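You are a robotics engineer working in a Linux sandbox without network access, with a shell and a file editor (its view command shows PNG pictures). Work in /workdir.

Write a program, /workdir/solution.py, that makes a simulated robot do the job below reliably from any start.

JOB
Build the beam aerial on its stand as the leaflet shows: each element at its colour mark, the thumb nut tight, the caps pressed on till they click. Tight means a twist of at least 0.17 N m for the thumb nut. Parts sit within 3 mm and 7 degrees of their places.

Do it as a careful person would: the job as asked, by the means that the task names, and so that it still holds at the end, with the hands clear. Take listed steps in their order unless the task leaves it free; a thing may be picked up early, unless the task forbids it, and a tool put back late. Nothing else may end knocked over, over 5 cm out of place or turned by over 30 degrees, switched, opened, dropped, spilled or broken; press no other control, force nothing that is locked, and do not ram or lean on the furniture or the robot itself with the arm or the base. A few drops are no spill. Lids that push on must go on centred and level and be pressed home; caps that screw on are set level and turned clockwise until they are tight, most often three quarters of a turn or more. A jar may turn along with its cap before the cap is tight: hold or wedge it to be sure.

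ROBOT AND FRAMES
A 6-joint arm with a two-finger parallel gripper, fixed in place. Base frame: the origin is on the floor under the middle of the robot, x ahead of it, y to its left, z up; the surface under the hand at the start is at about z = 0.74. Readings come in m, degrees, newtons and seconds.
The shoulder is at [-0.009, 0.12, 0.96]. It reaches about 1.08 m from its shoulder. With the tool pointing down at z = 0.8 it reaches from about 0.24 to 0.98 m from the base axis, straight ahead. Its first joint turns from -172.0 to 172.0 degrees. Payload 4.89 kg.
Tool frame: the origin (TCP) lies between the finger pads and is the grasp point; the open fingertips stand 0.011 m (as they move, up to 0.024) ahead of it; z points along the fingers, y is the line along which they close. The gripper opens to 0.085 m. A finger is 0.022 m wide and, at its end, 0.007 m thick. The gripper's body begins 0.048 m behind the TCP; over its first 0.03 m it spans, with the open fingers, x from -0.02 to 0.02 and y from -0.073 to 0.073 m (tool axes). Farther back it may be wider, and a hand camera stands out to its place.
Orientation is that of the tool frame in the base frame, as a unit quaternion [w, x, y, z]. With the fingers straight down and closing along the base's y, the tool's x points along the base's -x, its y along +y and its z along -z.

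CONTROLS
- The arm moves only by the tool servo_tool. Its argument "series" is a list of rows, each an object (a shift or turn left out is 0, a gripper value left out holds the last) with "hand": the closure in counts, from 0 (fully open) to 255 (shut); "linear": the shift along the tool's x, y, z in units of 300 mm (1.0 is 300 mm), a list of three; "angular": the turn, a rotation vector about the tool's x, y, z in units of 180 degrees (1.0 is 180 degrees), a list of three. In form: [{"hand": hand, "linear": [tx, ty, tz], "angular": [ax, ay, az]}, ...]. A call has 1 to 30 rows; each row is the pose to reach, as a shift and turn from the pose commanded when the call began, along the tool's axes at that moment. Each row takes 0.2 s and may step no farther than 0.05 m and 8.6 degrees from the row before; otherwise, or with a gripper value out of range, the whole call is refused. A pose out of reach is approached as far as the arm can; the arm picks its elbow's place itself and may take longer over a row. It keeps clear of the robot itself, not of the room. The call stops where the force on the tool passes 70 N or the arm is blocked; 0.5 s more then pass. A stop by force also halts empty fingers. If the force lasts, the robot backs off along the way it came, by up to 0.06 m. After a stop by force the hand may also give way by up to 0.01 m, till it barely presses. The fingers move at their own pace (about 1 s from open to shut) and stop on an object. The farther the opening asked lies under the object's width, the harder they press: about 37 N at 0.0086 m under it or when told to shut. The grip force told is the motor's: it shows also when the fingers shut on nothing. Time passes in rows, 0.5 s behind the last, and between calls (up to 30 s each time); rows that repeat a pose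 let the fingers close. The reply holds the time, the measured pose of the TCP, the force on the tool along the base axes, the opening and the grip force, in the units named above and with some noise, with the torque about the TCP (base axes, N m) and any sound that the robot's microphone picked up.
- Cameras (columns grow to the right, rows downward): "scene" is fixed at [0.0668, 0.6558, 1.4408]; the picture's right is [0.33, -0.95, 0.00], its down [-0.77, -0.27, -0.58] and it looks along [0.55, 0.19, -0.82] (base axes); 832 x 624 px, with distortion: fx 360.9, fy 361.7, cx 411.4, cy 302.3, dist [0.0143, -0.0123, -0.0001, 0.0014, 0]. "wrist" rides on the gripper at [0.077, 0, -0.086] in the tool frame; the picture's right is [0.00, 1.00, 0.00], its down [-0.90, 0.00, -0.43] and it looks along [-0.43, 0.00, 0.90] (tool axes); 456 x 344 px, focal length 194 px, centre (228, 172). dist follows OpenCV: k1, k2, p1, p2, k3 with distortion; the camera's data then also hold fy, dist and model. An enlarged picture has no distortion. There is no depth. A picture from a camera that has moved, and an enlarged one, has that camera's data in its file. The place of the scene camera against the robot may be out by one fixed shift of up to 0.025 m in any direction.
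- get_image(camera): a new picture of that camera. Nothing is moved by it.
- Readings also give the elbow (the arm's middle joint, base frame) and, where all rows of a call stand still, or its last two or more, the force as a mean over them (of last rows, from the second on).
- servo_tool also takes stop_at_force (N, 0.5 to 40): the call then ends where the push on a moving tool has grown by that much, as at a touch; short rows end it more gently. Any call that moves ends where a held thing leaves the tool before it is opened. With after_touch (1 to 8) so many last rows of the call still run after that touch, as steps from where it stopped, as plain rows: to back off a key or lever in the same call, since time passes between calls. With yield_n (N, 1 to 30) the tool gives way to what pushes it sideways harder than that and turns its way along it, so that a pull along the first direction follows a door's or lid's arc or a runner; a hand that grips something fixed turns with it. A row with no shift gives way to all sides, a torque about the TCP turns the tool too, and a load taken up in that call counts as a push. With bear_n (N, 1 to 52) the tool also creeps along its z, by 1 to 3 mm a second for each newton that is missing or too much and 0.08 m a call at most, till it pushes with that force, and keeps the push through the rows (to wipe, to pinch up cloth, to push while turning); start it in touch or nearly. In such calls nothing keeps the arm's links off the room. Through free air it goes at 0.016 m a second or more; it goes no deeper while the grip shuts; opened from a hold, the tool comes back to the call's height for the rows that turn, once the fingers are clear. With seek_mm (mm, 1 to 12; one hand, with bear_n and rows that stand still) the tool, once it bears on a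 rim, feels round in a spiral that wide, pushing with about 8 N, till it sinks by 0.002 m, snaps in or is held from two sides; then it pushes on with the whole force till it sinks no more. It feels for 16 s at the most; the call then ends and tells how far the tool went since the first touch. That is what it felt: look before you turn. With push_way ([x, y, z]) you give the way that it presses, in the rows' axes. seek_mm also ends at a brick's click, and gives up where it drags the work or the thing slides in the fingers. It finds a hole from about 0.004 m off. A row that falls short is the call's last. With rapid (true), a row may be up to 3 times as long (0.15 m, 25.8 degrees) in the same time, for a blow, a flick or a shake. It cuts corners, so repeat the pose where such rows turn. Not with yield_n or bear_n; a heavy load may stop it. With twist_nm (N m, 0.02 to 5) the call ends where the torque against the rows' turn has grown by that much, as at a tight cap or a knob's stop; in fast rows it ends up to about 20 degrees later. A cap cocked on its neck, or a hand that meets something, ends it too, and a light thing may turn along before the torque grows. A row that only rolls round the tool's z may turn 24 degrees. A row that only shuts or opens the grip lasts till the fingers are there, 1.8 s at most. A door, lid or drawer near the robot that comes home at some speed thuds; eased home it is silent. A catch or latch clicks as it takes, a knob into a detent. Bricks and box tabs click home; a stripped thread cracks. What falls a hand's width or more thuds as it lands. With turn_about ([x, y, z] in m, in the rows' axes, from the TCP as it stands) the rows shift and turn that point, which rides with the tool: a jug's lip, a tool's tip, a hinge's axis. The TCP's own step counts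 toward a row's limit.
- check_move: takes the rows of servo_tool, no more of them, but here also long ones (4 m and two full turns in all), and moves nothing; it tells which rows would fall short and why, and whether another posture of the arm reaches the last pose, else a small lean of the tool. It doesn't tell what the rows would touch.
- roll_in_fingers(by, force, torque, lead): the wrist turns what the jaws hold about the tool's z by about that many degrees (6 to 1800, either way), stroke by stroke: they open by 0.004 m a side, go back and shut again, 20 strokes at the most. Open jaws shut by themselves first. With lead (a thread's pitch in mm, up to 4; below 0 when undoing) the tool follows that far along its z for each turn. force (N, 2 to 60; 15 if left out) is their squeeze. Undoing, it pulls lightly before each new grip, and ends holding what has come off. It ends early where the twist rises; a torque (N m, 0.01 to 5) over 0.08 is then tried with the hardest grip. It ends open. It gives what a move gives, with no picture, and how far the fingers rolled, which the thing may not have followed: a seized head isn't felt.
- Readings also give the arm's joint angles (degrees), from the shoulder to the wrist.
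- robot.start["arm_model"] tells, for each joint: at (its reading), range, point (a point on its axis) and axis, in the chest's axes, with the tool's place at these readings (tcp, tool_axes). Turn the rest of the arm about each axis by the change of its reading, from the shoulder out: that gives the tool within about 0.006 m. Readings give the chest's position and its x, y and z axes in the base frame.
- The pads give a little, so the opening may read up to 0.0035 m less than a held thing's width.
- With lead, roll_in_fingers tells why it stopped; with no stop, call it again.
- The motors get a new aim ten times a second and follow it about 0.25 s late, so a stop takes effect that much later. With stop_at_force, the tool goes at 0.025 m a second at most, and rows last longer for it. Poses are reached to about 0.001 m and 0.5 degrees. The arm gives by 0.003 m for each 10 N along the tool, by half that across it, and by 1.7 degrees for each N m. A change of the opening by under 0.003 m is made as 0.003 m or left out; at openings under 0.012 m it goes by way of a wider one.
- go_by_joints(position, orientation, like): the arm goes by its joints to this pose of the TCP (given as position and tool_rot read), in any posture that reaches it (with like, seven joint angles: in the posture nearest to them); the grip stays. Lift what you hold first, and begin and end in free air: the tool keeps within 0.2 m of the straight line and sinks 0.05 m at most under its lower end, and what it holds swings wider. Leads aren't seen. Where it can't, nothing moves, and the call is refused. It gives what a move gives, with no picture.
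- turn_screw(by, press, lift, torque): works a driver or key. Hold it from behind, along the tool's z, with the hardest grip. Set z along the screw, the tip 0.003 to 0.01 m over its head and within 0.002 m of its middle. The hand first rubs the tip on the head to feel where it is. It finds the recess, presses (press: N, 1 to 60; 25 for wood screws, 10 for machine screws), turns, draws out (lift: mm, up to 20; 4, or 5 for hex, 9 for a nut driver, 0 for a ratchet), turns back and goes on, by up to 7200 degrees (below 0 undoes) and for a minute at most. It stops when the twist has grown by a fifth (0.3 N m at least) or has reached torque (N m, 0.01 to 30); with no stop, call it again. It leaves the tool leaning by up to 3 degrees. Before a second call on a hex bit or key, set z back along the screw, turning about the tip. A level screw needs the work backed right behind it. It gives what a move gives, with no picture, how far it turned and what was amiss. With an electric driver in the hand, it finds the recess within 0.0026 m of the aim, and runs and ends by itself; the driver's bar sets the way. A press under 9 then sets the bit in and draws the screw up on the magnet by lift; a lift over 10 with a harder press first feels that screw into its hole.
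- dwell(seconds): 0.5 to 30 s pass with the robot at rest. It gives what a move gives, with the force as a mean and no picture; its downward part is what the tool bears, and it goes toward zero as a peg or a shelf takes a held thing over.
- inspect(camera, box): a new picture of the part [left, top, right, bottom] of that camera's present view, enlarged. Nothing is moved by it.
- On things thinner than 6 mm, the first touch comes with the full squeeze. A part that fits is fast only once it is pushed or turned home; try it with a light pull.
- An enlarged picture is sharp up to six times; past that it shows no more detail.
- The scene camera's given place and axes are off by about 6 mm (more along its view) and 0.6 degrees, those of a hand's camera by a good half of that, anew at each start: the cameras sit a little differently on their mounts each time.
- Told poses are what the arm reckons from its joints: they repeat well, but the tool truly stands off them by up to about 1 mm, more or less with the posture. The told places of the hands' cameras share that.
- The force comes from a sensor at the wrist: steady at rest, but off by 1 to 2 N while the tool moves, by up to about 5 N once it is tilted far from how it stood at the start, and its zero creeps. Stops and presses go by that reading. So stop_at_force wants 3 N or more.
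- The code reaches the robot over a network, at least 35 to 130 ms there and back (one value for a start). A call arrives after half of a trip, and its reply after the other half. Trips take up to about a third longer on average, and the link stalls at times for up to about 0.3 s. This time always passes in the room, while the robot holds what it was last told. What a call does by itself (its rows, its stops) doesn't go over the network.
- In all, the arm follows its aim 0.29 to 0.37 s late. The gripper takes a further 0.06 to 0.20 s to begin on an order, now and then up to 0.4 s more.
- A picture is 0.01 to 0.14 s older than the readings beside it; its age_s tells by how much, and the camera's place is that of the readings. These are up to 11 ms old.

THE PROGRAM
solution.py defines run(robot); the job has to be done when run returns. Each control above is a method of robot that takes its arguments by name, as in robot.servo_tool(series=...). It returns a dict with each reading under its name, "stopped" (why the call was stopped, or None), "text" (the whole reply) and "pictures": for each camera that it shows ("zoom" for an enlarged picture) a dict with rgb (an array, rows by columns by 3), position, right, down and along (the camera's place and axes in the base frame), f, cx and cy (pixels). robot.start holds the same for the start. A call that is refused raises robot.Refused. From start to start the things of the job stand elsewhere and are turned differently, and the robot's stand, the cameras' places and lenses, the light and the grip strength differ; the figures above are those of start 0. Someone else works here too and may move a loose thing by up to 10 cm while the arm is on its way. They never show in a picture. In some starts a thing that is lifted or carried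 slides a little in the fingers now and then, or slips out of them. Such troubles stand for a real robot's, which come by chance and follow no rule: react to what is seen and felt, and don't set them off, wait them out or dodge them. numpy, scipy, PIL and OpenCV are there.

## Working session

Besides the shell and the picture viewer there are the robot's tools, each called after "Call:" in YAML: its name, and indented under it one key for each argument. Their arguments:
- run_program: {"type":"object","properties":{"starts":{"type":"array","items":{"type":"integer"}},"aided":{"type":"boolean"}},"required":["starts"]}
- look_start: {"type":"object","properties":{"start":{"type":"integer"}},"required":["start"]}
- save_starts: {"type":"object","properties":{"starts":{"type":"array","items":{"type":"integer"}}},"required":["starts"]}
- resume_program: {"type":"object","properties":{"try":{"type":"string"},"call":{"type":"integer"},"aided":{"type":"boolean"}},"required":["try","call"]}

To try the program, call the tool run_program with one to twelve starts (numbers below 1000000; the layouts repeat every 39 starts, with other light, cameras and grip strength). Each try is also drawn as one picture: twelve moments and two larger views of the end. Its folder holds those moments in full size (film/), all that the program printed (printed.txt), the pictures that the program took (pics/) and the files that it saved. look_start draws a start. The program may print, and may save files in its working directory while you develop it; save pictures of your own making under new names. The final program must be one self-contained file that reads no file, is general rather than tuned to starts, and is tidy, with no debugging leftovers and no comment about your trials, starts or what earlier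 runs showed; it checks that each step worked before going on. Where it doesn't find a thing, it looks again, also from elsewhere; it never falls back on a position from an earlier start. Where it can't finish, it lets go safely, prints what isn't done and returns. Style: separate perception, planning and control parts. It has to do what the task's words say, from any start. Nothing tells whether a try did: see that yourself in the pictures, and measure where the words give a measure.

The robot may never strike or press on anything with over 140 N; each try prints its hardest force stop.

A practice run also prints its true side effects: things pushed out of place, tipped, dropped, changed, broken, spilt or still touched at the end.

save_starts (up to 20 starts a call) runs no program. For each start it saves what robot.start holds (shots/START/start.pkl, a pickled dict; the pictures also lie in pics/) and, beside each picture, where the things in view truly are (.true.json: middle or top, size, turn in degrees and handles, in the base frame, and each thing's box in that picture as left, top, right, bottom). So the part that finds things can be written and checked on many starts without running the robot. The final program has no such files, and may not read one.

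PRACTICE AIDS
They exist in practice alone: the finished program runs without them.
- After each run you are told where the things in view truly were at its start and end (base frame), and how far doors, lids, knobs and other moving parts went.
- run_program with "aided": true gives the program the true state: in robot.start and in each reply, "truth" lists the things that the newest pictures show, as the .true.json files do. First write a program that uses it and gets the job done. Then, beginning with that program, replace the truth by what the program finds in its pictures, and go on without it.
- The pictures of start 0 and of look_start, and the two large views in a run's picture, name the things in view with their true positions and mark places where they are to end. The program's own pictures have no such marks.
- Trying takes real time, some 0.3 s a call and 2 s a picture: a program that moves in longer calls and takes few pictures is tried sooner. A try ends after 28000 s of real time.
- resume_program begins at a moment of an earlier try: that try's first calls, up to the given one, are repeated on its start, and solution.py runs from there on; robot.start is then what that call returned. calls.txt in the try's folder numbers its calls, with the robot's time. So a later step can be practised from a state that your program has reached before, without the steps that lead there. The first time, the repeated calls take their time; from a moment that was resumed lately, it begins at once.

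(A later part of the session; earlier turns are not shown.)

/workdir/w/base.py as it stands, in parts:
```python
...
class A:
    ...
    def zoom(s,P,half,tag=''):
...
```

Call:
run_program:
  starts: [1012,1013,1014,1015,1016,1017,1018,1019,1020,1021,1022,1023]

```text
start 1012: the program ran to its end; ended at 1045 s after 490 calls; force stops 0; side effects: none; picture: runs/036_start1012/film.png
truly, at the start (base frame, m): aerial boom middle [0.237, 0.572, 0.764], turned -54.0 degrees; element saddle middle [0.513, 0.287, 0.75], turned -157.0 degrees; red element middle [0.237, 0.774, 0.747], turned -47.0 degrees; element saddle middle [0.59, 0.538, 0.75], turned -100.0 degrees; gold element middle [0.169, 0.871, 0.747], turned -51.0 degrees; element saddle middle [0.543, 0.579, 0.75], turned 127.0 degrees; green element middle [0.331, 0.661, 0.747], turned -31.0 degrees; element saddle middle [0.475, 0.673, 0.75], turned -8.0 degrees; blue element middle [0.261, 0.882, 0.747], turned -32.0 degrees; element saddle middle [0.564, 0.164, 0.75], turned 54.0 degrees; purple element middle [0.317, 0.75, 0.747], turned -33.0 degrees; thumb nut middle [0.532, 0.432, 0.747], turned -85.0 degrees; keeper cap middle [0.62, 0.423, 0.748], turned 95.0 degrees; keeper cap middle [0.762, 0.387, 0.748], turned -155.0 degrees; keeper cap middle [0.66, 0.374, 0.748], turned -95.0 degrees; keeper cap middle [0.844, 0.437, 0.748], turned 128.0 degrees
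truly, at the end (base frame, m): aerial boom middle [0.451, 0.561, 0.828], turned -45.0 degrees; element saddle middle [0.49, 0.522, 0.826], turned 135.0 degrees; red element middle [0.35, 0.662, 0.835], turned -45.0 degrees; element saddle middle [0.427, 0.585, 0.826], turned -45.0 degrees; gold element middle [0.396, 0.615, 0.835], turned -45.0 degrees; element saddle middle [0.35, 0.662, 0.826], turned 135.0 degrees; green element middle [0.427, 0.585, 0.835], turned -45.0 degrees; element saddle middle [0.396, 0.616, 0.826], turned -45.0 degrees; blue element middle [0.489, 0.521, 0.835], turned -45.0 degrees; element saddle middle [0.552, 0.46, 0.826], turned 135.0 degrees; purple element middle [0.552, 0.46, 0.835], turned -45.0 degrees; thumb nut middle [0.456, 0.555, 0.831], turned -140.0 degrees; keeper cap middle [0.35, 0.662, 0.851], turned 34.0 degrees; keeper cap middle [0.426, 0.585, 0.851], turned -155.0 degrees; keeper cap middle [0.396, 0.616, 0.851], turned -109.0 degrees; keeper cap middle [0.552, 0.46, 0.851], turned 114.0 degrees
The aerial is built.

start 1013: the program ran to its end; ended at 1198 s after 552 calls; force stops 0; side effects: none; picture: runs/036_start1013/film.png
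truly, at the start (base frame, m): aerial boom middle [0.523, 0.544, 0.764], turned 148.0 degrees; element saddle middle [0.643, 0.32, 0.75], turned -63.0 degrees; red element middle [0.284, 0.891, 0.747], turned -44.0 degrees; element saddle middle [0.845, 0.592, 0.75], turned -93.0 degrees; gold element middle [0.142, 0.922, 0.747], turned -59.0 degrees; element saddle middle [0.558, 0.315, 0.75], turned -8.0 degrees; green element middle [0.299, 0.71, 0.747], turned -55.0 degrees; element saddle middle [0.405, 0.532, 0.75], turned 166.0 degrees; blue element middle [0.26, 0.919, 0.747], turned -41.0 degrees; element saddle middle [0.531, 0.757, 0.75], turned 8.0 degrees; purple element middle [0.323, 0.854, 0.747], turned -30.0 degrees; thumb nut middle [0.494, 0.459, 0.747], turned -168.0 degrees; keeper cap middle [0.63, 0.573, 0.748], turned -21.0 degrees; keeper cap middle [0.724, 0.45, 0.748], turned -36.0 degrees; keeper cap middle [0.804, 0.51, 0.748], turned -150.0 degrees; keeper cap middle [0.905, 0.467, 0.748], turned -82.0 degrees
truly, at the end (base frame, m): aerial boom middle [0.487, 0.666, 0.828], turned -45.0 degrees; element saddle middle [0.587, 0.565, 0.826], turned -45.0 degrees; red element middle [0.386, 0.767, 0.835], turned -45.0 degrees; element saddle middle [0.526, 0.627, 0.826], turned -44.0 degrees; gold element middle [0.431, 0.721, 0.835], turned -45.0 degrees; element saddle middle [0.462, 0.69, 0.826], turned 135.0 degrees; green element middle [0.462, 0.69, 0.835], turned -45.0 degrees; element saddle middle [0.431, 0.721, 0.826], turned 135.0 degrees; blue element middle [0.526, 0.627, 0.835], turned -44.0 degrees; element saddle middle [0.385, 0.767, 0.826], turned -45.0 degrees; purple element middle [0.587, 0.565, 0.835],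 turned -45.0 degrees; thumb nut middle [0.491, 0.661, 0.831], turned 67.0 degrees; keeper cap middle [0.526, 0.627, 0.851], turned 13.0 degrees; keeper cap middle [0.385, 0.767, 0.851], turned -22.0 degrees; keeper cap middle [0.431, 0.721, 0.851], turned -151.0 degrees; keeper cap middle [0.587, 0.565, 0.851], turned -61.0 degrees
saddle on pin 3: the saddle isn't where it was; trying again
The aerial is built.

start 1014: the program ran to its end; ended at 1057 s after 494 calls; force stops 0; side effects: none; picture: runs/036_start1014/film.png
truly, at the start (base frame, m): aerial boom middle [0.381, 0.453, 0.764], turned -12.0 degrees; element saddle middle [0.447, 0.61, 0.75], turned -107.0 degrees; red element middle [0.232, 0.765, 0.747], turned -44.0 degrees; element saddle middle [0.822, 0.306, 0.75], turned 130.0 degrees; gold element middle [0.151, 0.869, 0.747], turned 105.0 degrees; element saddle middle [0.65, 0.289, 0.75], turned -33.0 degrees; green element middle [0.31, 0.684, 0.747], turned -79.0 degrees; element saddle middle [0.646, 0.128, 0.75], turned -49.0 degrees; blue element middle [0.11, 0.71, 0.747], turned -48.0 degrees; element saddle middle [0.698, 0.535, 0.75], turned -68.0 degrees; purple element middle [0.184, 0.6, 0.747], turned -73.0 degrees; thumb nut middle [0.549, 0.302, 0.747], turned 133.0 degrees; keeper cap middle [0.584, 0.487, 0.748], turned -60.0 degrees; keeper cap middle [0.68, 0.476, 0.748], turned -75.0 degrees; keeper cap middle [0.711, 0.293, 0.748], turned 145.0 degrees; keeper cap middle [0.856, 0.441, 0.748], turned 91.0 degrees
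truly, at the end (base frame, m): aerial boom middle [0.416, 0.525, 0.828], turned -45.0 degrees; element saddle middle [0.315, 0.626, 0.826], turned 135.0 degrees; red element middle [0.314, 0.625, 0.835], turned -45.0 degrees; element saddle middle [0.516, 0.425, 0.826], turned 136.0 degrees; gold element middle [0.361, 0.579, 0.835], turned 135.0 degrees; element saddle middle [0.391, 0.55, 0.826], turned 136.0 degrees; green element middle [0.391, 0.55, 0.835], turned -45.0 degrees; element saddle middle [0.455, 0.486, 0.826], turned 136.0 degrees; blue element middle [0.455, 0.486, 0.835], turned -44.0 degrees; element saddle middle [0.361, 0.58, 0.826], turned -45.0 degrees; purple element middle [0.516, 0.425, 0.835], turned -45.0 degrees; thumb nut middle [0.421, 0.52, 0.831], turned -170.0 degrees; keeper cap middle [0.315, 0.626, 0.851], turned -54.0 degrees; keeper cap middle [0.361, 0.58, 0.851], turned -90.0 degrees; keeper cap middle [0.391, 0.549, 0.851], turned 142.0 degrees; keeper cap middle [0.517, 0.425, 0.851], turned 76.0 degrees
The aerial is built.

start 1015: the program ran to its end; ended at 1065 s after 539 calls; force stops 0; side effects: none; picture: runs/036_start1015/film.png
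truly, at the start (base frame, m): aerial boom middle [0.702, -0.142, 0.764], turned -132.0 degrees; element saddle middle [0.859, -0.243, 0.75], turned -146.0 degrees; red element middle [0.964, 0.006, 0.747], turned -139.0 degrees; element saddle middle [0.543, -0.703, 0.75], turned -3.0 degrees; gold element middle [1.029, 0.105, 0.747], turned -138.0 degrees; element saddle middle [0.316, -0.437, 0.75], turned 100.0 degrees; green element middle [0.919, -0.085, 0.747], turned -130.0 degrees; element saddle middle [0.547, -0.21, 0.75], turned -38.0 degrees; blue element middle [1.027, 0.009, 0.747], turned -126.0 degrees; element saddle middle [0.492, -0.323, 0.75], turned 172.0 degrees; purple element middle [0.914, -0.008, 0.747], turned -134.0 degrees; thumb nut middle [0.527, -0.166, 0.747], turned -70.0 degrees; keeper cap middle [0.704, -0.37, 0.748], turned 21.0 degrees; keeper cap middle [0.638, -0.398, 0.748], turned -51.0 degrees; keeper cap middle [0.561, -0.388, 0.748], turned -168.0 degrees; keeper cap middle [0.554, -0.524, 0.748], turned -96.0 degrees
truly, at the end (base frame, m): aerial boom middle [0.737, -0.203, 0.828], turned -135.0 degrees; element saddle middle [0.839, -0.103, 0.826], turned -135.0 degrees; red element middle [0.839, -0.103, 0.835], turned -135.0 degrees; element saddle middle [0.636, -0.303, 0.826], turned 45.0 degrees; gold element middle [0.792, -0.149, 0.835], turned -135.0 degrees; element saddle middle [0.698, -0.242, 0.826], turned -134.0 degrees; green element middle [0.762, -0.179, 0.835], turned -134.0 degrees; element saddle middle [0.792, -0.149, 0.826], turned -135.0 degrees; blue element middle [0.698, -0.242, 0.835], turned -134.0 degrees; element saddle middle [0.761, -0.179, 0.826], turned -135.0 degrees; purple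 element middle [0.636, -0.303, 0.835], turned -135.0 degrees; thumb nut middle [0.732, -0.209, 0.831], turned -104.0 degrees; keeper cap middle [0.698, -0.242, 0.851], turned -15.0 degrees; keeper cap middle [0.838, -0.103, 0.851], turned -110.0 degrees; keeper cap middle [0.792, -0.149, 0.851], turned -108.0 degrees; keeper cap middle [0.636, -0.303, 0.851], turned -110.0 degrees
The aerial is built.

start 1016: the program ran to its end; ended at 1248 s after 573 calls; force stops 0; side effects: none; picture: runs/036_start1016/film.png
truly, at the start (base frame, m): aerial boom middle [0.183, 0.549, 0.764], turned 138.0 degrees; element saddle middle [0.451, 0.473, 0.75], turned -131.0 degrees; red element middle [0.189, 0.81, 0.747], turned -40.0 degrees; element saddle middle [0.629, 0.396, 0.75], turned -27.0 degrees; gold element middle [0.133, 0.955, 0.747], turned 113.0 degrees; element saddle middle [0.36, 0.391, 0.75], turned 96.0 degrees; green element middle [0.253, 0.637, 0.747], turned 158.0 degrees; element saddle middle [0.564, 0.182, 0.75], turned 46.0 degrees; blue element middle [0.096, 0.803, 0.747], turned -50.0 degrees; element saddle middle [0.708, 0.483, 0.75], turned -65.0 degrees; purple element middle [0.195, 0.711, 0.747], turned -59.0 degrees; thumb nut middle [0.52, 0.245, 0.747], turned 75.0 degrees; keeper cap middle [0.513, 0.41, 0.748], turned -93.0 degrees; keeper cap middle [0.612, 0.329, 0.748], turned 51.0 degrees; keeper cap middle [0.783, 0.568, 0.748], turned 97.0 degrees; keeper cap middle [0.713, 0.381, 0.748], turned -66.0 degrees
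truly, at the end (base frame, m): aerial boom middle [0.38, 0.561, 0.828], turned -45.0 degrees; element saddle middle [0.325, 0.616, 0.826], turned -45.0 degrees; red element middle [0.279, 0.662, 0.835], turned -45.0 degrees; element saddle middle [0.355, 0.585, 0.826], turned 134.0 degrees; gold element middle [0.325, 0.616, 0.835], turned 135.0 degrees; element saddle middle [0.279, 0.662, 0.826], turned 135.0 degrees; green element middle [0.355, 0.586, 0.835], turned 134.0 degrees; element saddle middle [0.48, 0.46, 0.826], turned -45.0 degrees; blue element middle [0.419, 0.522, 0.835], turned -45.0 degrees; element saddle middle [0.419, 0.522, 0.826], turned -45.0 degrees; purple element middle [0.48, 0.46, 0.835], turned -45.0 degrees; thumb nut middle [0.385, 0.555, 0.831], turned -48.0 degrees; keeper cap middle [0.279, 0.662, 0.851], turned -52.0 degrees; keeper cap middle [0.325, 0.616, 0.851], turned 55.0 degrees; keeper cap middle [0.419, 0.522, 0.851], turned 93.0 degrees; keeper cap middle [0.355, 0.585, 0.851], turned -90.0 degrees
boom: the green element isn't where it was; trying again
cap on pin 4: the part slipped out of the fingers; trying again
The aerial is built.

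start 1017: the program ran to its end; ended at 1078 s after 533 calls; force stops 0; side effects: none; picture: runs/036_start1017/film.png
truly, at the start (base frame, m): aerial boom middle [0.575, 0.509, 0.764], turned 16.0 degrees; element saddle middle [0.587, 0.34, 0.75], turned 89.0 degrees; red element middle [0.38, 0.86, 0.747], turned -51.0 degrees; element saddle middle [0.721, 0.4, 0.75], turned 54.0 degrees; gold element middle [0.186, 0.834, 0.747], turned 127.0 degrees; element saddle middle [0.732, 0.297, 0.75], turned -140.0 degrees; green element middle [0.448, 0.706, 0.747], turned 148.0 degrees; element saddle middle [0.875, 0.316, 0.75], turned 151.0 degrees; blue element middle [0.269, 0.841, 0.747], turned -45.0 degrees; element saddle middle [0.784, 0.495, 0.75], turned -164.0 degrees; purple element middle [0.396, 0.77, 0.747], turned -56.0 degrees; thumb nut middle [0.677, 0.374, 0.747], turned 140.0 degrees; keeper cap middle [0.871, 0.493, 0.748], turned -90.0 degrees; keeper cap middle [0.657, 0.421, 0.748], turned 108.0 degrees; keeper cap middle [0.858, 0.443, 0.748], turned 149.0 degrees; keeper cap middle [0.897, 0.211, 0.748], turned 11.0 degrees
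truly, at the end (base frame, m): aerial boom middle [0.557, 0.595, 0.828], turned -45.0 degrees; element saddle middle [0.533, 0.621, 0.826], turned -45.0 degrees; red element middle [0.457, 0.698, 0.835], turned -45.0 degrees; element saddle middle [0.503, 0.651, 0.826], turned -45.0 degrees; gold element middle [0.503, 0.651, 0.835], turned 135.0 degrees; element saddle middle [0.596, 0.556, 0.826], turned -46.0 degrees; green element middle [0.533, 0.621, 0.835], turned 135.0 degrees; element saddle middle [0.657, 0.495, 0.826], turned 135.0 degrees; blue element middle [0.596, 0.556, 0.835], turned -46.0 degrees; element saddle middle [0.457, 0.698, 0.826], turned -45.0 degrees; purple element middle [0.657, 0.495, 0.835], turned -45.0 degrees; thumb nut middle [0.562, 0.59, 0.831], turned -168.0 degrees; keeper cap middle [0.503, 0.651, 0.851], turned -91.0 degrees; keeper cap middle [0.457, 0.697, 0.851], turned 46.0 degrees; keeper cap middle [0.596, 0.556, 0.851], turned 132.0 degrees; keeper cap middle [0.657, 0.494, 0.851], turned 11.0 degrees
gold element on pin 2: it has shifted in the fingers; trying again
The aerial is built.

start 1018: the program ran to its end; ended at 1033 s after 489 calls; force stops 0; side effects: none; picture: runs/036_start1018/film.png
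truly, at the start (base frame, m): aerial boom middle [0.232, 0.489, 0.764], turned 125.0 degrees; element saddle middle [0.532, 0.332, 0.75], turned -57.0 degrees; red element middle [0.25, 0.675, 0.747], turned -49.0 degrees; element saddle middle [0.641, 0.291, 0.75], turned -48.0 degrees; gold element middle [0.133, 0.892, 0.747], turned 106.0 degrees; element saddle middle [0.54, 0.18, 0.75], turned -173.0 degrees; green element middle [0.326, 0.657, 0.747], turned 144.0 degrees; element saddle middle [0.49, 0.59, 0.75], turned 72.0 degrees; blue element middle [0.145, 0.732, 0.747], turned 123.0 degrees; element saddle middle [0.76, 0.13, 0.75], turned -47.0 degrees; purple element middle [0.228, 0.734, 0.747], turned -42.0 degrees; thumb nut middle [0.457, 0.263, 0.747], turned 22.0 degrees; keeper cap middle [0.64, 0.445, 0.748], turned 144.0 degrees; keeper cap middle [0.619, 0.37, 0.748], turned -36.0 degrees; keeper cap middle [0.692, 0.439, 0.748], turned -123.0 degrees; keeper cap middle [0.754, 0.5, 0.748], turned -178.0 degrees
truly, at the end (base frame, m): aerial boom middle [0.415, 0.525, 0.828], turned -45.0 degrees; element saddle middle [0.36, 0.579, 0.826], turned -45.0 degrees; red element middle [0.313, 0.625, 0.835], turned -45.0 degrees; element saddle middle [0.39, 0.55, 0.826], turned 135.0 degrees; gold element middle [0.36, 0.579, 0.835], turned 135.0 degrees; element saddle middle [0.454, 0.486, 0.826], turned 135.0 degrees; green element middle [0.39, 0.55, 0.835], turned 135.0 degrees; element saddle middle [0.314, 0.625, 0.826], turned 135.0 degrees; blue element middle [0.455, 0.486, 0.835], turned 135.0 degrees; element saddle middle [0.516, 0.426, 0.826], turned -44.0 degrees; purple element middle [0.517, 0.426, 0.835], turned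 -44.0 degrees; thumb nut middle [0.421, 0.52, 0.831], turned 81.0 degrees; keeper cap middle [0.313, 0.625, 0.851], turned 154.0 degrees; keeper cap middle [0.36, 0.58, 0.851], turned -47.0 degrees; keeper cap middle [0.39, 0.549, 0.851], turned -126.0 degrees; keeper cap middle [0.454, 0.486, 0.851], turned -178.0 degrees
green element on pin 3: the fingers didn't get round the green element; trying again
The aerial is built.

start 1019: the program ran to its end; ended at 1049 s after 486 calls; force stops 0; side effects: none; picture: runs/036_start1019/film.png
truly, at the start (base frame, m): aerial boom middle [0.291, 0.521, 0.764], turned -59.0 degrees; element saddle middle [0.792, 0.236, 0.75], turned 55.0 degrees; red element middle [0.235, 0.782, 0.747], turned -38.0 degrees; element saddle middle [0.544, 0.507, 0.75], turned -91.0 degrees; gold element middle [0.114, 0.883, 0.747], turned -143.0 degrees; element saddle middle [0.471, 0.321, 0.75], turned -171.0 degrees; green element middle [0.328, 0.744, 0.747], turned -38.0 degrees; element saddle middle [0.709, 0.17, 0.75], turned -3.0 degrees; blue element middle [0.168, 0.774, 0.747], turned -45.0 degrees; element saddle middle [0.665, 0.339, 0.75], turned -158.0 degrees; purple element middle [0.36, 0.682, 0.747], turned -34.0 degrees; thumb nut middle [0.526, 0.354, 0.747], turned -13.0 degrees; keeper cap middle [0.678, 0.425, 0.748], turned 67.0 degrees; keeper cap middle [0.813, 0.427, 0.748], turned -61.0 degrees; keeper cap middle [0.856, 0.496, 0.748], turned 42.0 degrees; keeper cap middle [0.75, 0.285, 0.748], turned 113.0 degrees
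truly, at the end (base frame, m): aerial boom middle [0.451, 0.56, 0.828], turned -45.0 degrees; element saddle middle [0.552, 0.46, 0.826], turned 135.0 degrees; red element middle [0.349, 0.661, 0.835], turned -45.0 degrees; element saddle middle [0.349, 0.661, 0.826], turned 135.0 degrees; gold element middle [0.395, 0.614, 0.835], turned 134.0 degrees; element saddle middle [0.396, 0.615, 0.826], turned -46.0 degrees; green element middle [0.426, 0.585, 0.835], turned -45.0 degrees; element saddle middle [0.49, 0.521, 0.826], turned -45.0 degrees; blue element middle [0.49, 0.521, 0.835], turned -45.0 degrees; element saddle middle [0.426, 0.585, 0.826], turned -45.0 degrees; purple element middle [0.552, 0.46, 0.835], turned -45.0 degrees; thumb nut middle [0.456, 0.555, 0.831], turned -136.0 degrees; keeper cap middle [0.35, 0.66, 0.851], turned 82.0 degrees; keeper cap middle [0.426, 0.584, 0.851], turned -55.0 degrees; keeper cap middle [0.552, 0.46, 0.851], turned 15.0 degrees; keeper cap middle [0.49, 0.521, 0.851], turned 113.0 degrees
The aerial is built.

start 1020: the program ran to its end; ended at 1099 s after 500 calls; force stops 0; side effects: none; picture: runs/036_start1020/film.png
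truly, at the start (base frame, m): aerial boom middle [0.451, 0.55, 0.764], turned -77.0 degrees; element saddle middle [0.607, 0.677, 0.75], turned -86.0 degrees; red element middle [0.387, 0.856, 0.747], turned -49.0 degrees; element saddle middle [0.829, 0.284, 0.75], turned 1.0 degrees; gold element middle [0.222, 0.943, 0.747], turned -69.0 degrees; element saddle middle [0.583, 0.358, 0.75], turned 63.0 degrees; green element middle [0.5, 0.781, 0.747], turned -8.0 degrees; element saddle middle [0.685, 0.664, 0.75], turned 99.0 degrees; blue element middle [0.309, 0.899, 0.747], turned -41.0 degrees; element saddle middle [0.708, 0.342, 0.75], turned -135.0 degrees; purple element middle [0.387, 0.783, 0.747], turned -47.0 degrees; thumb nut middle [0.742, 0.458, 0.747], turned -151.0 degrees; keeper cap middle [0.688, 0.498, 0.748], turned -178.0 degrees; keeper cap middle [0.78, 0.419, 0.748], turned -45.0 degrees; keeper cap middle [0.795, 0.503, 0.748], turned 41.0 degrees; keeper cap middle [0.841, 0.438, 0.748], turned 126.0 degrees
truly, at the end (base frame, m): aerial boom middle [0.558, 0.595, 0.828], turned -45.0 degrees; element saddle middle [0.456, 0.696, 0.826], turned -44.0 degrees; red element middle [0.456, 0.696, 0.835], turned -45.0 degrees; element saddle middle [0.659, 0.495, 0.826], turned -45.0 degrees; gold element middle [0.502, 0.65, 0.835], turned -45.0 degrees; element saddle middle [0.533, 0.62, 0.826], turned -45.0 degrees; green element middle [0.533, 0.62, 0.835], turned -45.0 degrees; element saddle middle [0.502, 0.65, 0.826], turned 135.0 degrees; blue element middle [0.597, 0.556, 0.835], turned -45.0 degrees; element saddle middle [0.597, 0.556, 0.826], turned -45.0 degrees; purple element middle [0.659, 0.495, 0.835], turned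 -45.0 degrees; thumb nut middle [0.562, 0.591, 0.831], turned 85.0 degrees; keeper cap middle [0.456, 0.696, 0.851], turned 180.0 degrees; keeper cap middle [0.533, 0.62, 0.851], turned -44.0 degrees; keeper cap middle [0.502, 0.65, 0.851], turned 41.0 degrees; keeper cap middle [0.658, 0.495, 0.851], turned 126.0 degrees
boom: the fingers didn't get round the cap; trying again
The aerial is built.

start 1021: the program ran to its end; ended at 1142 s after 519 calls; force stops 0; side effects: none; picture: runs/036_start1021/film.png
truly, at the start (base frame, m): aerial boom middle [0.336, 0.602, 0.764], turned -45.0 degrees; element saddle middle [0.644, 0.509, 0.75], turned -148.0 degrees; red element middle [0.316, 0.845, 0.747], turned -46.0 degrees; element saddle middle [0.706, 0.387, 0.75], turned 150.0 degrees; gold element middle [0.216, 0.991, 0.747], turned 85.0 degrees; element saddle middle [0.98, 0.411, 0.75], turned -116.0 degrees; green element middle [0.409, 0.717, 0.747], turned 126.0 degrees; element saddle middle [0.51, 0.466, 0.75], turned 112.0 degrees; blue element middle [0.223, 0.83, 0.747], turned -27.0 degrees; element saddle middle [0.738, 0.577, 0.75], turned -155.0 degrees; purple element middle [0.339, 0.782, 0.747], turned -61.0 degrees; thumb nut middle [0.524, 0.396, 0.747], turned -135.0 degrees; keeper cap middle [0.83, 0.555, 0.748], turned -134.0 degrees; keeper cap middle [0.717, 0.534, 0.748], turned 119.0 degrees; keeper cap middle [0.807, 0.339, 0.748], turned 23.0 degrees; keeper cap middle [0.78, 0.27, 0.748], turned 33.0 degrees
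truly, at the end (base frame, m): aerial boom middle [0.522, 0.631, 0.828], turned -45.0 degrees; element saddle middle [0.497, 0.656, 0.826], turned -45.0 degrees; red element middle [0.42, 0.732, 0.835], turned -45.0 degrees; element saddle middle [0.56, 0.593, 0.826], turned 135.0 degrees; gold element middle [0.466, 0.686, 0.835], turned 135.0 degrees; element saddle middle [0.622, 0.532, 0.826], turned 134.0 degrees; green element middle [0.496, 0.655, 0.835], turned 135.0 degrees; element saddle middle [0.42, 0.732, 0.826], turned 135.0 degrees; blue element middle [0.56, 0.593, 0.835], turned -44.0 degrees; element saddle middle [0.466, 0.686, 0.826], turned -45.0 degrees; purple element middle [0.622, 0.532, 0.835], turned -46.0 degrees; thumb nut middle [0.527, 0.626, 0.831], turned 100.0 degrees; keeper cap middle [0.466, 0.686, 0.851], turned -134.0 degrees; keeper cap middle [0.42, 0.732, 0.851], turned 48.0 degrees; keeper cap middle [0.497, 0.656, 0.851], turned 23.0 degrees; keeper cap middle [0.561, 0.593, 0.851], turned 43.0 degrees
boom: the part slipped out of the fingers; trying again
blue element on pin 4: the part slipped out of the fingers; trying again
purple element on pin 5: the part slipped out of the fingers; trying again
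The aerial is built.

start 1022: the program ran to its end; ended at 1029 s after 469 calls; force stops 0; side effects: none; picture: runs/036_start1022/film.png
truly, at the start (base frame, m): aerial boom middle [0.403, 0.372, 0.764], turned 129.0 degrees; element saddle middle [0.581, 0.34, 0.75], turned -43.0 degrees; red element middle [0.265, 0.697, 0.747], turned -39.0 degrees; element saddle middle [0.588, 0.251, 0.75], turned -9.0 degrees; gold element middle [0.238, 0.873, 0.747], turned 0.0 degrees; element saddle middle [0.757, 0.139, 0.75], turned 142.0 degrees; green element middle [0.388, 0.587, 0.747], turned -16.0 degrees; element saddle middle [0.64, 0.159, 0.75], turned 135.0 degrees; blue element middle [0.137, 0.749, 0.747], turned -101.0 degrees; element saddle middle [0.787, 0.012, 0.75], turned -34.0 degrees; purple element middle [0.323, 0.666, 0.747], turned -65.0 degrees; thumb nut middle [0.461, 0.216, 0.747], turned 33.0 degrees; keeper cap middle [0.813, 0.371, 0.748], turned -178.0 degrees; keeper cap middle [0.656, 0.24, 0.748], turned 26.0 degrees; keeper cap middle [0.703, 0.256, 0.748], turned 88.0 degrees; keeper cap middle [0.896, 0.413, 0.748], turned 140.0 degrees
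truly, at the end (base frame, m): aerial boom middle [0.487, 0.454, 0.828], turned -45.0 degrees; element saddle middle [0.431, 0.509, 0.826], turned -45.0 degrees; red element middle [0.385, 0.555, 0.835], turned -45.0 degrees; element saddle middle [0.385, 0.555, 0.826], turned -45.0 degrees; gold element middle [0.431, 0.509, 0.835], turned -45.0 degrees; element saddle middle [0.526, 0.415, 0.826], turned 135.0 degrees; green element middle [0.463, 0.479, 0.835], turned -46.0 degrees; element saddle middle [0.462, 0.478, 0.826], turned 135.0 degrees; blue element middle [0.526, 0.415, 0.835], turned -45.0 degrees; element saddle middle [0.587, 0.354, 0.826], turned -45.0 degrees; purple element middle [0.588, 0.354, 0.835], turned -45.0 degrees; thumb nut middle [0.491, 0.449, 0.831], turned 79.0 degrees; keeper cap middle [0.462, 0.479, 0.851], turned 166.0 degrees; keeper cap middle [0.385, 0.555, 0.851], turned 27.0 degrees; keeper cap middle [0.431, 0.509, 0.851], turned 88.0 degrees; keeper cap middle [0.587, 0.354, 0.851], turned 120.0 degrees
The aerial is built.

start 1023: the program ran to its end; ended at 1120 s after 515 calls; force stops 0; side effects: none; picture: runs/036_start1023/film.png
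truly, at the start (base frame, m): aerial boom middle [0.249, 0.469, 0.764], turned -44.0 degrees; element saddle middle [0.459, 0.616, 0.75], turned -70.0 degrees; red element middle [0.129, 0.82, 0.747], turned -41.0 degrees; element saddle middle [0.28, 0.542, 0.75], turned 76.0 degrees; gold element middle [0.082, 0.919, 0.747], turned 136.0 degrees; element saddle middle [0.742, 0.4, 0.75], turned -105.0 degrees; green element middle [0.285, 0.738, 0.747], turned -58.0 degrees; element saddle middle [0.512, 0.465, 0.75], turned -44.0 degrees; blue element middle [0.087, 0.868, 0.747], turned -49.0 degrees; element saddle middle [0.523, 0.172, 0.75], turned -103.0 degrees; purple element middle [0.143, 0.738, 0.747], turned -51.0 degrees; thumb nut middle [0.414, 0.504, 0.747], turned -20.0 degrees; keeper cap middle [0.398, 0.427, 0.748], turned -112.0 degrees; keeper cap middle [0.646, 0.481, 0.748], turned 73.0 degrees; keeper cap middle [0.578, 0.508, 0.748], turned 117.0 degrees; keeper cap middle [0.517, 0.384, 0.748], turned -114.0 degrees
truly, at the end (base frame, m): aerial boom middle [0.345, 0.596, 0.828], turned -44.0 degrees; element saddle middle [0.289, 0.65, 0.826], turned -44.0 degrees; red element middle [0.243, 0.696, 0.835], turned -44.0 degrees; element saddle middle [0.243, 0.696, 0.826], turned 136.0 degrees; gold element middle [0.289, 0.65, 0.835], turned 136.0 degrees; element saddle middle [0.384, 0.557, 0.826], turned -44.0 degrees; green element middle [0.32, 0.62, 0.835], turned -45.0 degrees; element saddle middle [0.32, 0.62, 0.826], turned -45.0 degrees; blue element middle [0.384, 0.557, 0.835], turned -44.0 degrees; element saddle middle [0.446, 0.496, 0.826], turned -44.0 degrees; purple element middle [0.446, 0.496, 0.835],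 turned -44.0 degrees; thumb nut middle [0.35, 0.591, 0.831], turned -143.0 degrees; keeper cap middle [0.446, 0.496, 0.851], turned -90.0 degrees; keeper cap middle [0.384, 0.557, 0.851], turned 50.0 degrees; keeper cap middle [0.243, 0.696, 0.851], turned 133.0 degrees; keeper cap middle [0.289, 0.65, 0.851], turned -117.0 degrees
The aerial is built.
```

```bash
cd /workdir; cp solution.py w/final_v2.py; ls runs/036_start1021 runs/036_start1021/film; ls runs/036_start1021/pics | wc -l; grep -n "roll_in" runs/036_start10*/calls.txt | cut -c1-260 | head -40
```

```text
runs/036_start1021:
calls.txt
film
film.png
pics
printed.txt
solution.py

runs/036_start1021/film:
00_0s.png
01_26s.png
02_69s.png
03_98s.png
04_130s.png
05_193s.png
06_240s.png
07_491s.png
08_606s.png
09_754s.png
10_1035s.png
11_1142s.png
294
runs/036_start1012/calls.txt:140:140 328.8 s roll_in_fingers
runs/036_start1012/calls.txt:142:142 395.5 s roll_in_fingers
runs/036_start1012/calls.txt:144:144 435.1 s roll_in_fingers
runs/036_start1013/calls.txt:126:126 310.7 s roll_in_fingers
runs/036_start1013/calls.txt:128:128 375.4 s roll_in_fingers
runs/036_start1013/calls.txt:130:130 413.6 s roll_in_fingers
runs/036_start1014/calls.txt:147:147 332.9 s roll_in_fingers
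runs/036_start1014/calls.txt:149:149 399.5 s roll_in_fingers
runs/036_start1014/calls.txt:151:151 437.1 s roll_in_fingers
runs/036_start1015/calls.txt:153:153 322.7 s roll_in_fingers
runs/036_start1015/calls.txt:155:155 386.7 s roll_in_fingers
runs/036_start1015/calls.txt:157:157 423.8 s roll_in_fingers
runs/036_start1016/calls.txt:165:165 385.0 s roll_in_fingers
runs/036_start1016/calls.txt:167:167 450.9 s roll_in_fingers
runs/036_start1016/calls.txt:169:169 489.7 s roll_in_fingers
runs/036_start1017/calls.txt:136:136 302.4 s roll_in_fingers
runs/036_start1017/calls.txt:138:138 367.4 s roll_in_fingers
runs/036_start1017/calls.txt:140:140 403.5 s roll_in_fingers
runs/036_start1018/calls.txt:133:133 308.9 s roll_in_fingers
runs/036_start1018/calls.txt:135:135 374.8 s roll_in_fingers
runs/036_start1018/calls.txt:137:137 413.7 s roll_in_fingers
runs/036_start1019/calls.txt:144:144 340.4 s roll_in_fingers
runs/036_start1019/calls.txt:146:146 404.6 s roll_in_fingers
runs/036_start1019/calls.txt:148:148 442.1 s roll_in_fingers
runs/036_start1020/calls.txt:137:137 320.1 s roll_in_fingers
runs/036_start1020/calls.txt:139:139 389.7 s roll_in_fingers
runs/036_start1020/calls.txt:141:141 436.8 s roll_in_fingers
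runs/036_start1021/calls.txt:128:128 311.7 s roll_in_fingers
runs/036_start1021/calls.txt:130:130 376.9 s roll_in_fingers
runs/036_start1021/calls.txt:132:132 414.8 s roll_in_fingers
runs/036_start1022/calls.txt:145:145 338.7 s roll_in_fingers
runs/036_start1022/calls.txt:147:147 404.9 s roll_in_fingers
runs/036_start1022/calls.txt:149:149 451.3 s roll_in_fingers
runs/036_start1023/calls.txt:159:159 373.0 s roll_in_fingers
runs/036_start1023/calls.txt:161:161 440.4 s roll_in_fingers
runs/036_start1023/calls.txt:163:163 480.4 s roll_in_fingers
```

View /workdir/runs/036_start1021/film.png

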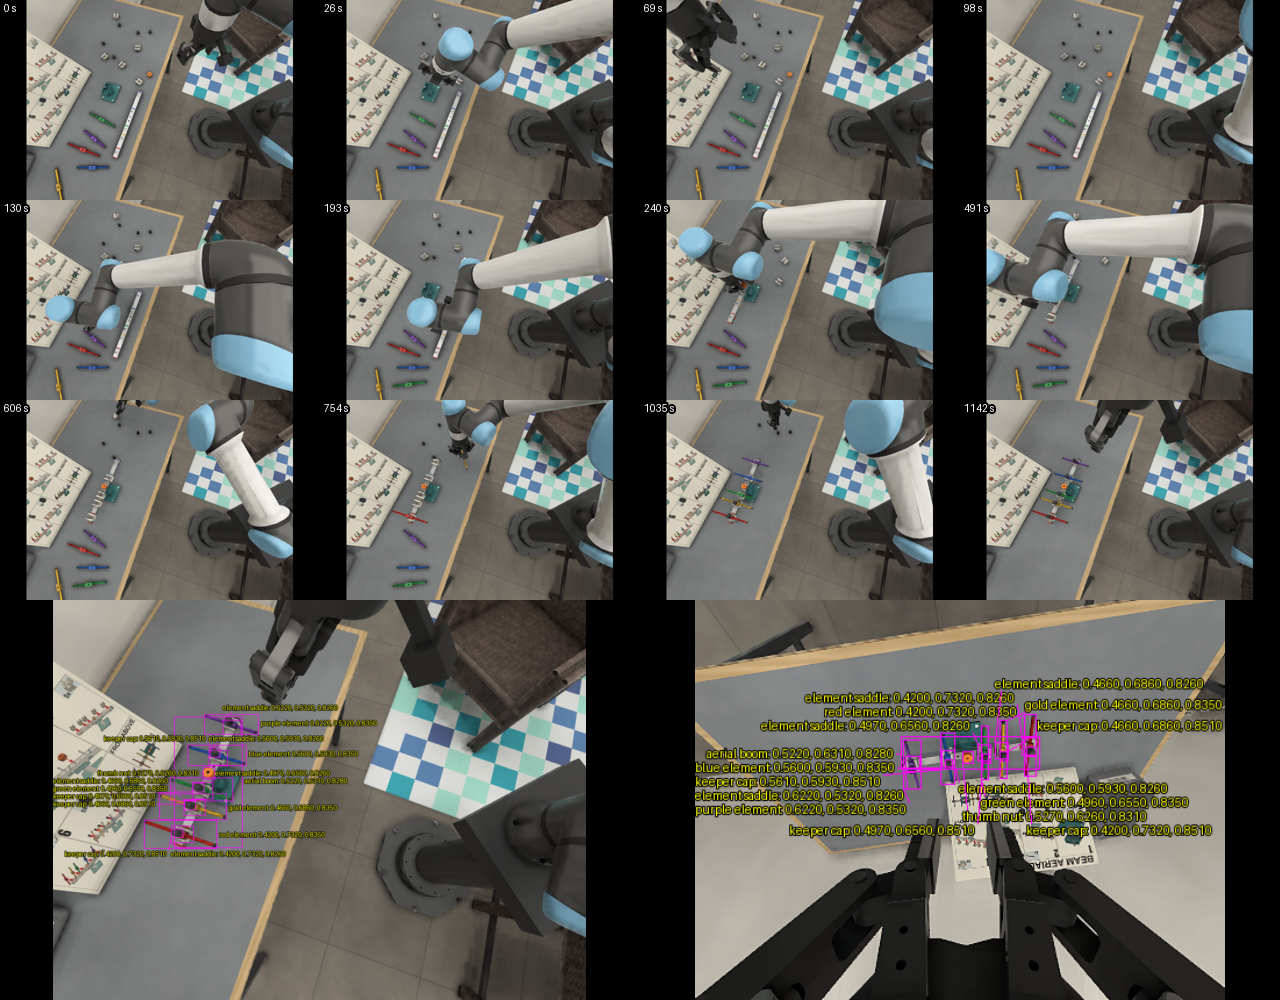

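```bash
cd /workdir; cat > w/ends.py <<'E'
import sys,glob,cv2,numpy as np
run=sys.argv[1]; ims=[]
for d in sorted(glob.glob(f'/workdir/runs/{run}_start*')):
    z=sorted(glob.glob(d+'/pics/*zoom.png'))[-1]
    a=cv2.resize(cv2.imread(z),(300,226),interpolation=cv2.INTER_AREA)
    f=cv2.imread(sorted(glob.glob(d+'/film/*.png'))[-1])
    hsv=cv2.cvtColor(f,cv2.COLOR_BGR2HSV)
    b=cv2.resize(f,(300,226),interpolation=cv2.INTER_AREA)
    im=np.hstack([a,b]); cv2.putText(im,d[-4:],(4,16),0,0.55,(0,255,255),2); ims.append(im)
while len(ims)%3: ims.append(np.zeros_like(ims[0]))
cv2.imwrite('/workdir/w/v.png',np.vstack([np.hstack(ims[i:i+3]) for i in range(0,len(ims),3)]))
E
ls runs/036_start1021/pics | tail -5; python w/ends.py 036
```

```text
554_zoom.png
555_zoom.json
555_zoom.png
567_zoom.json
567_zoom.png
```

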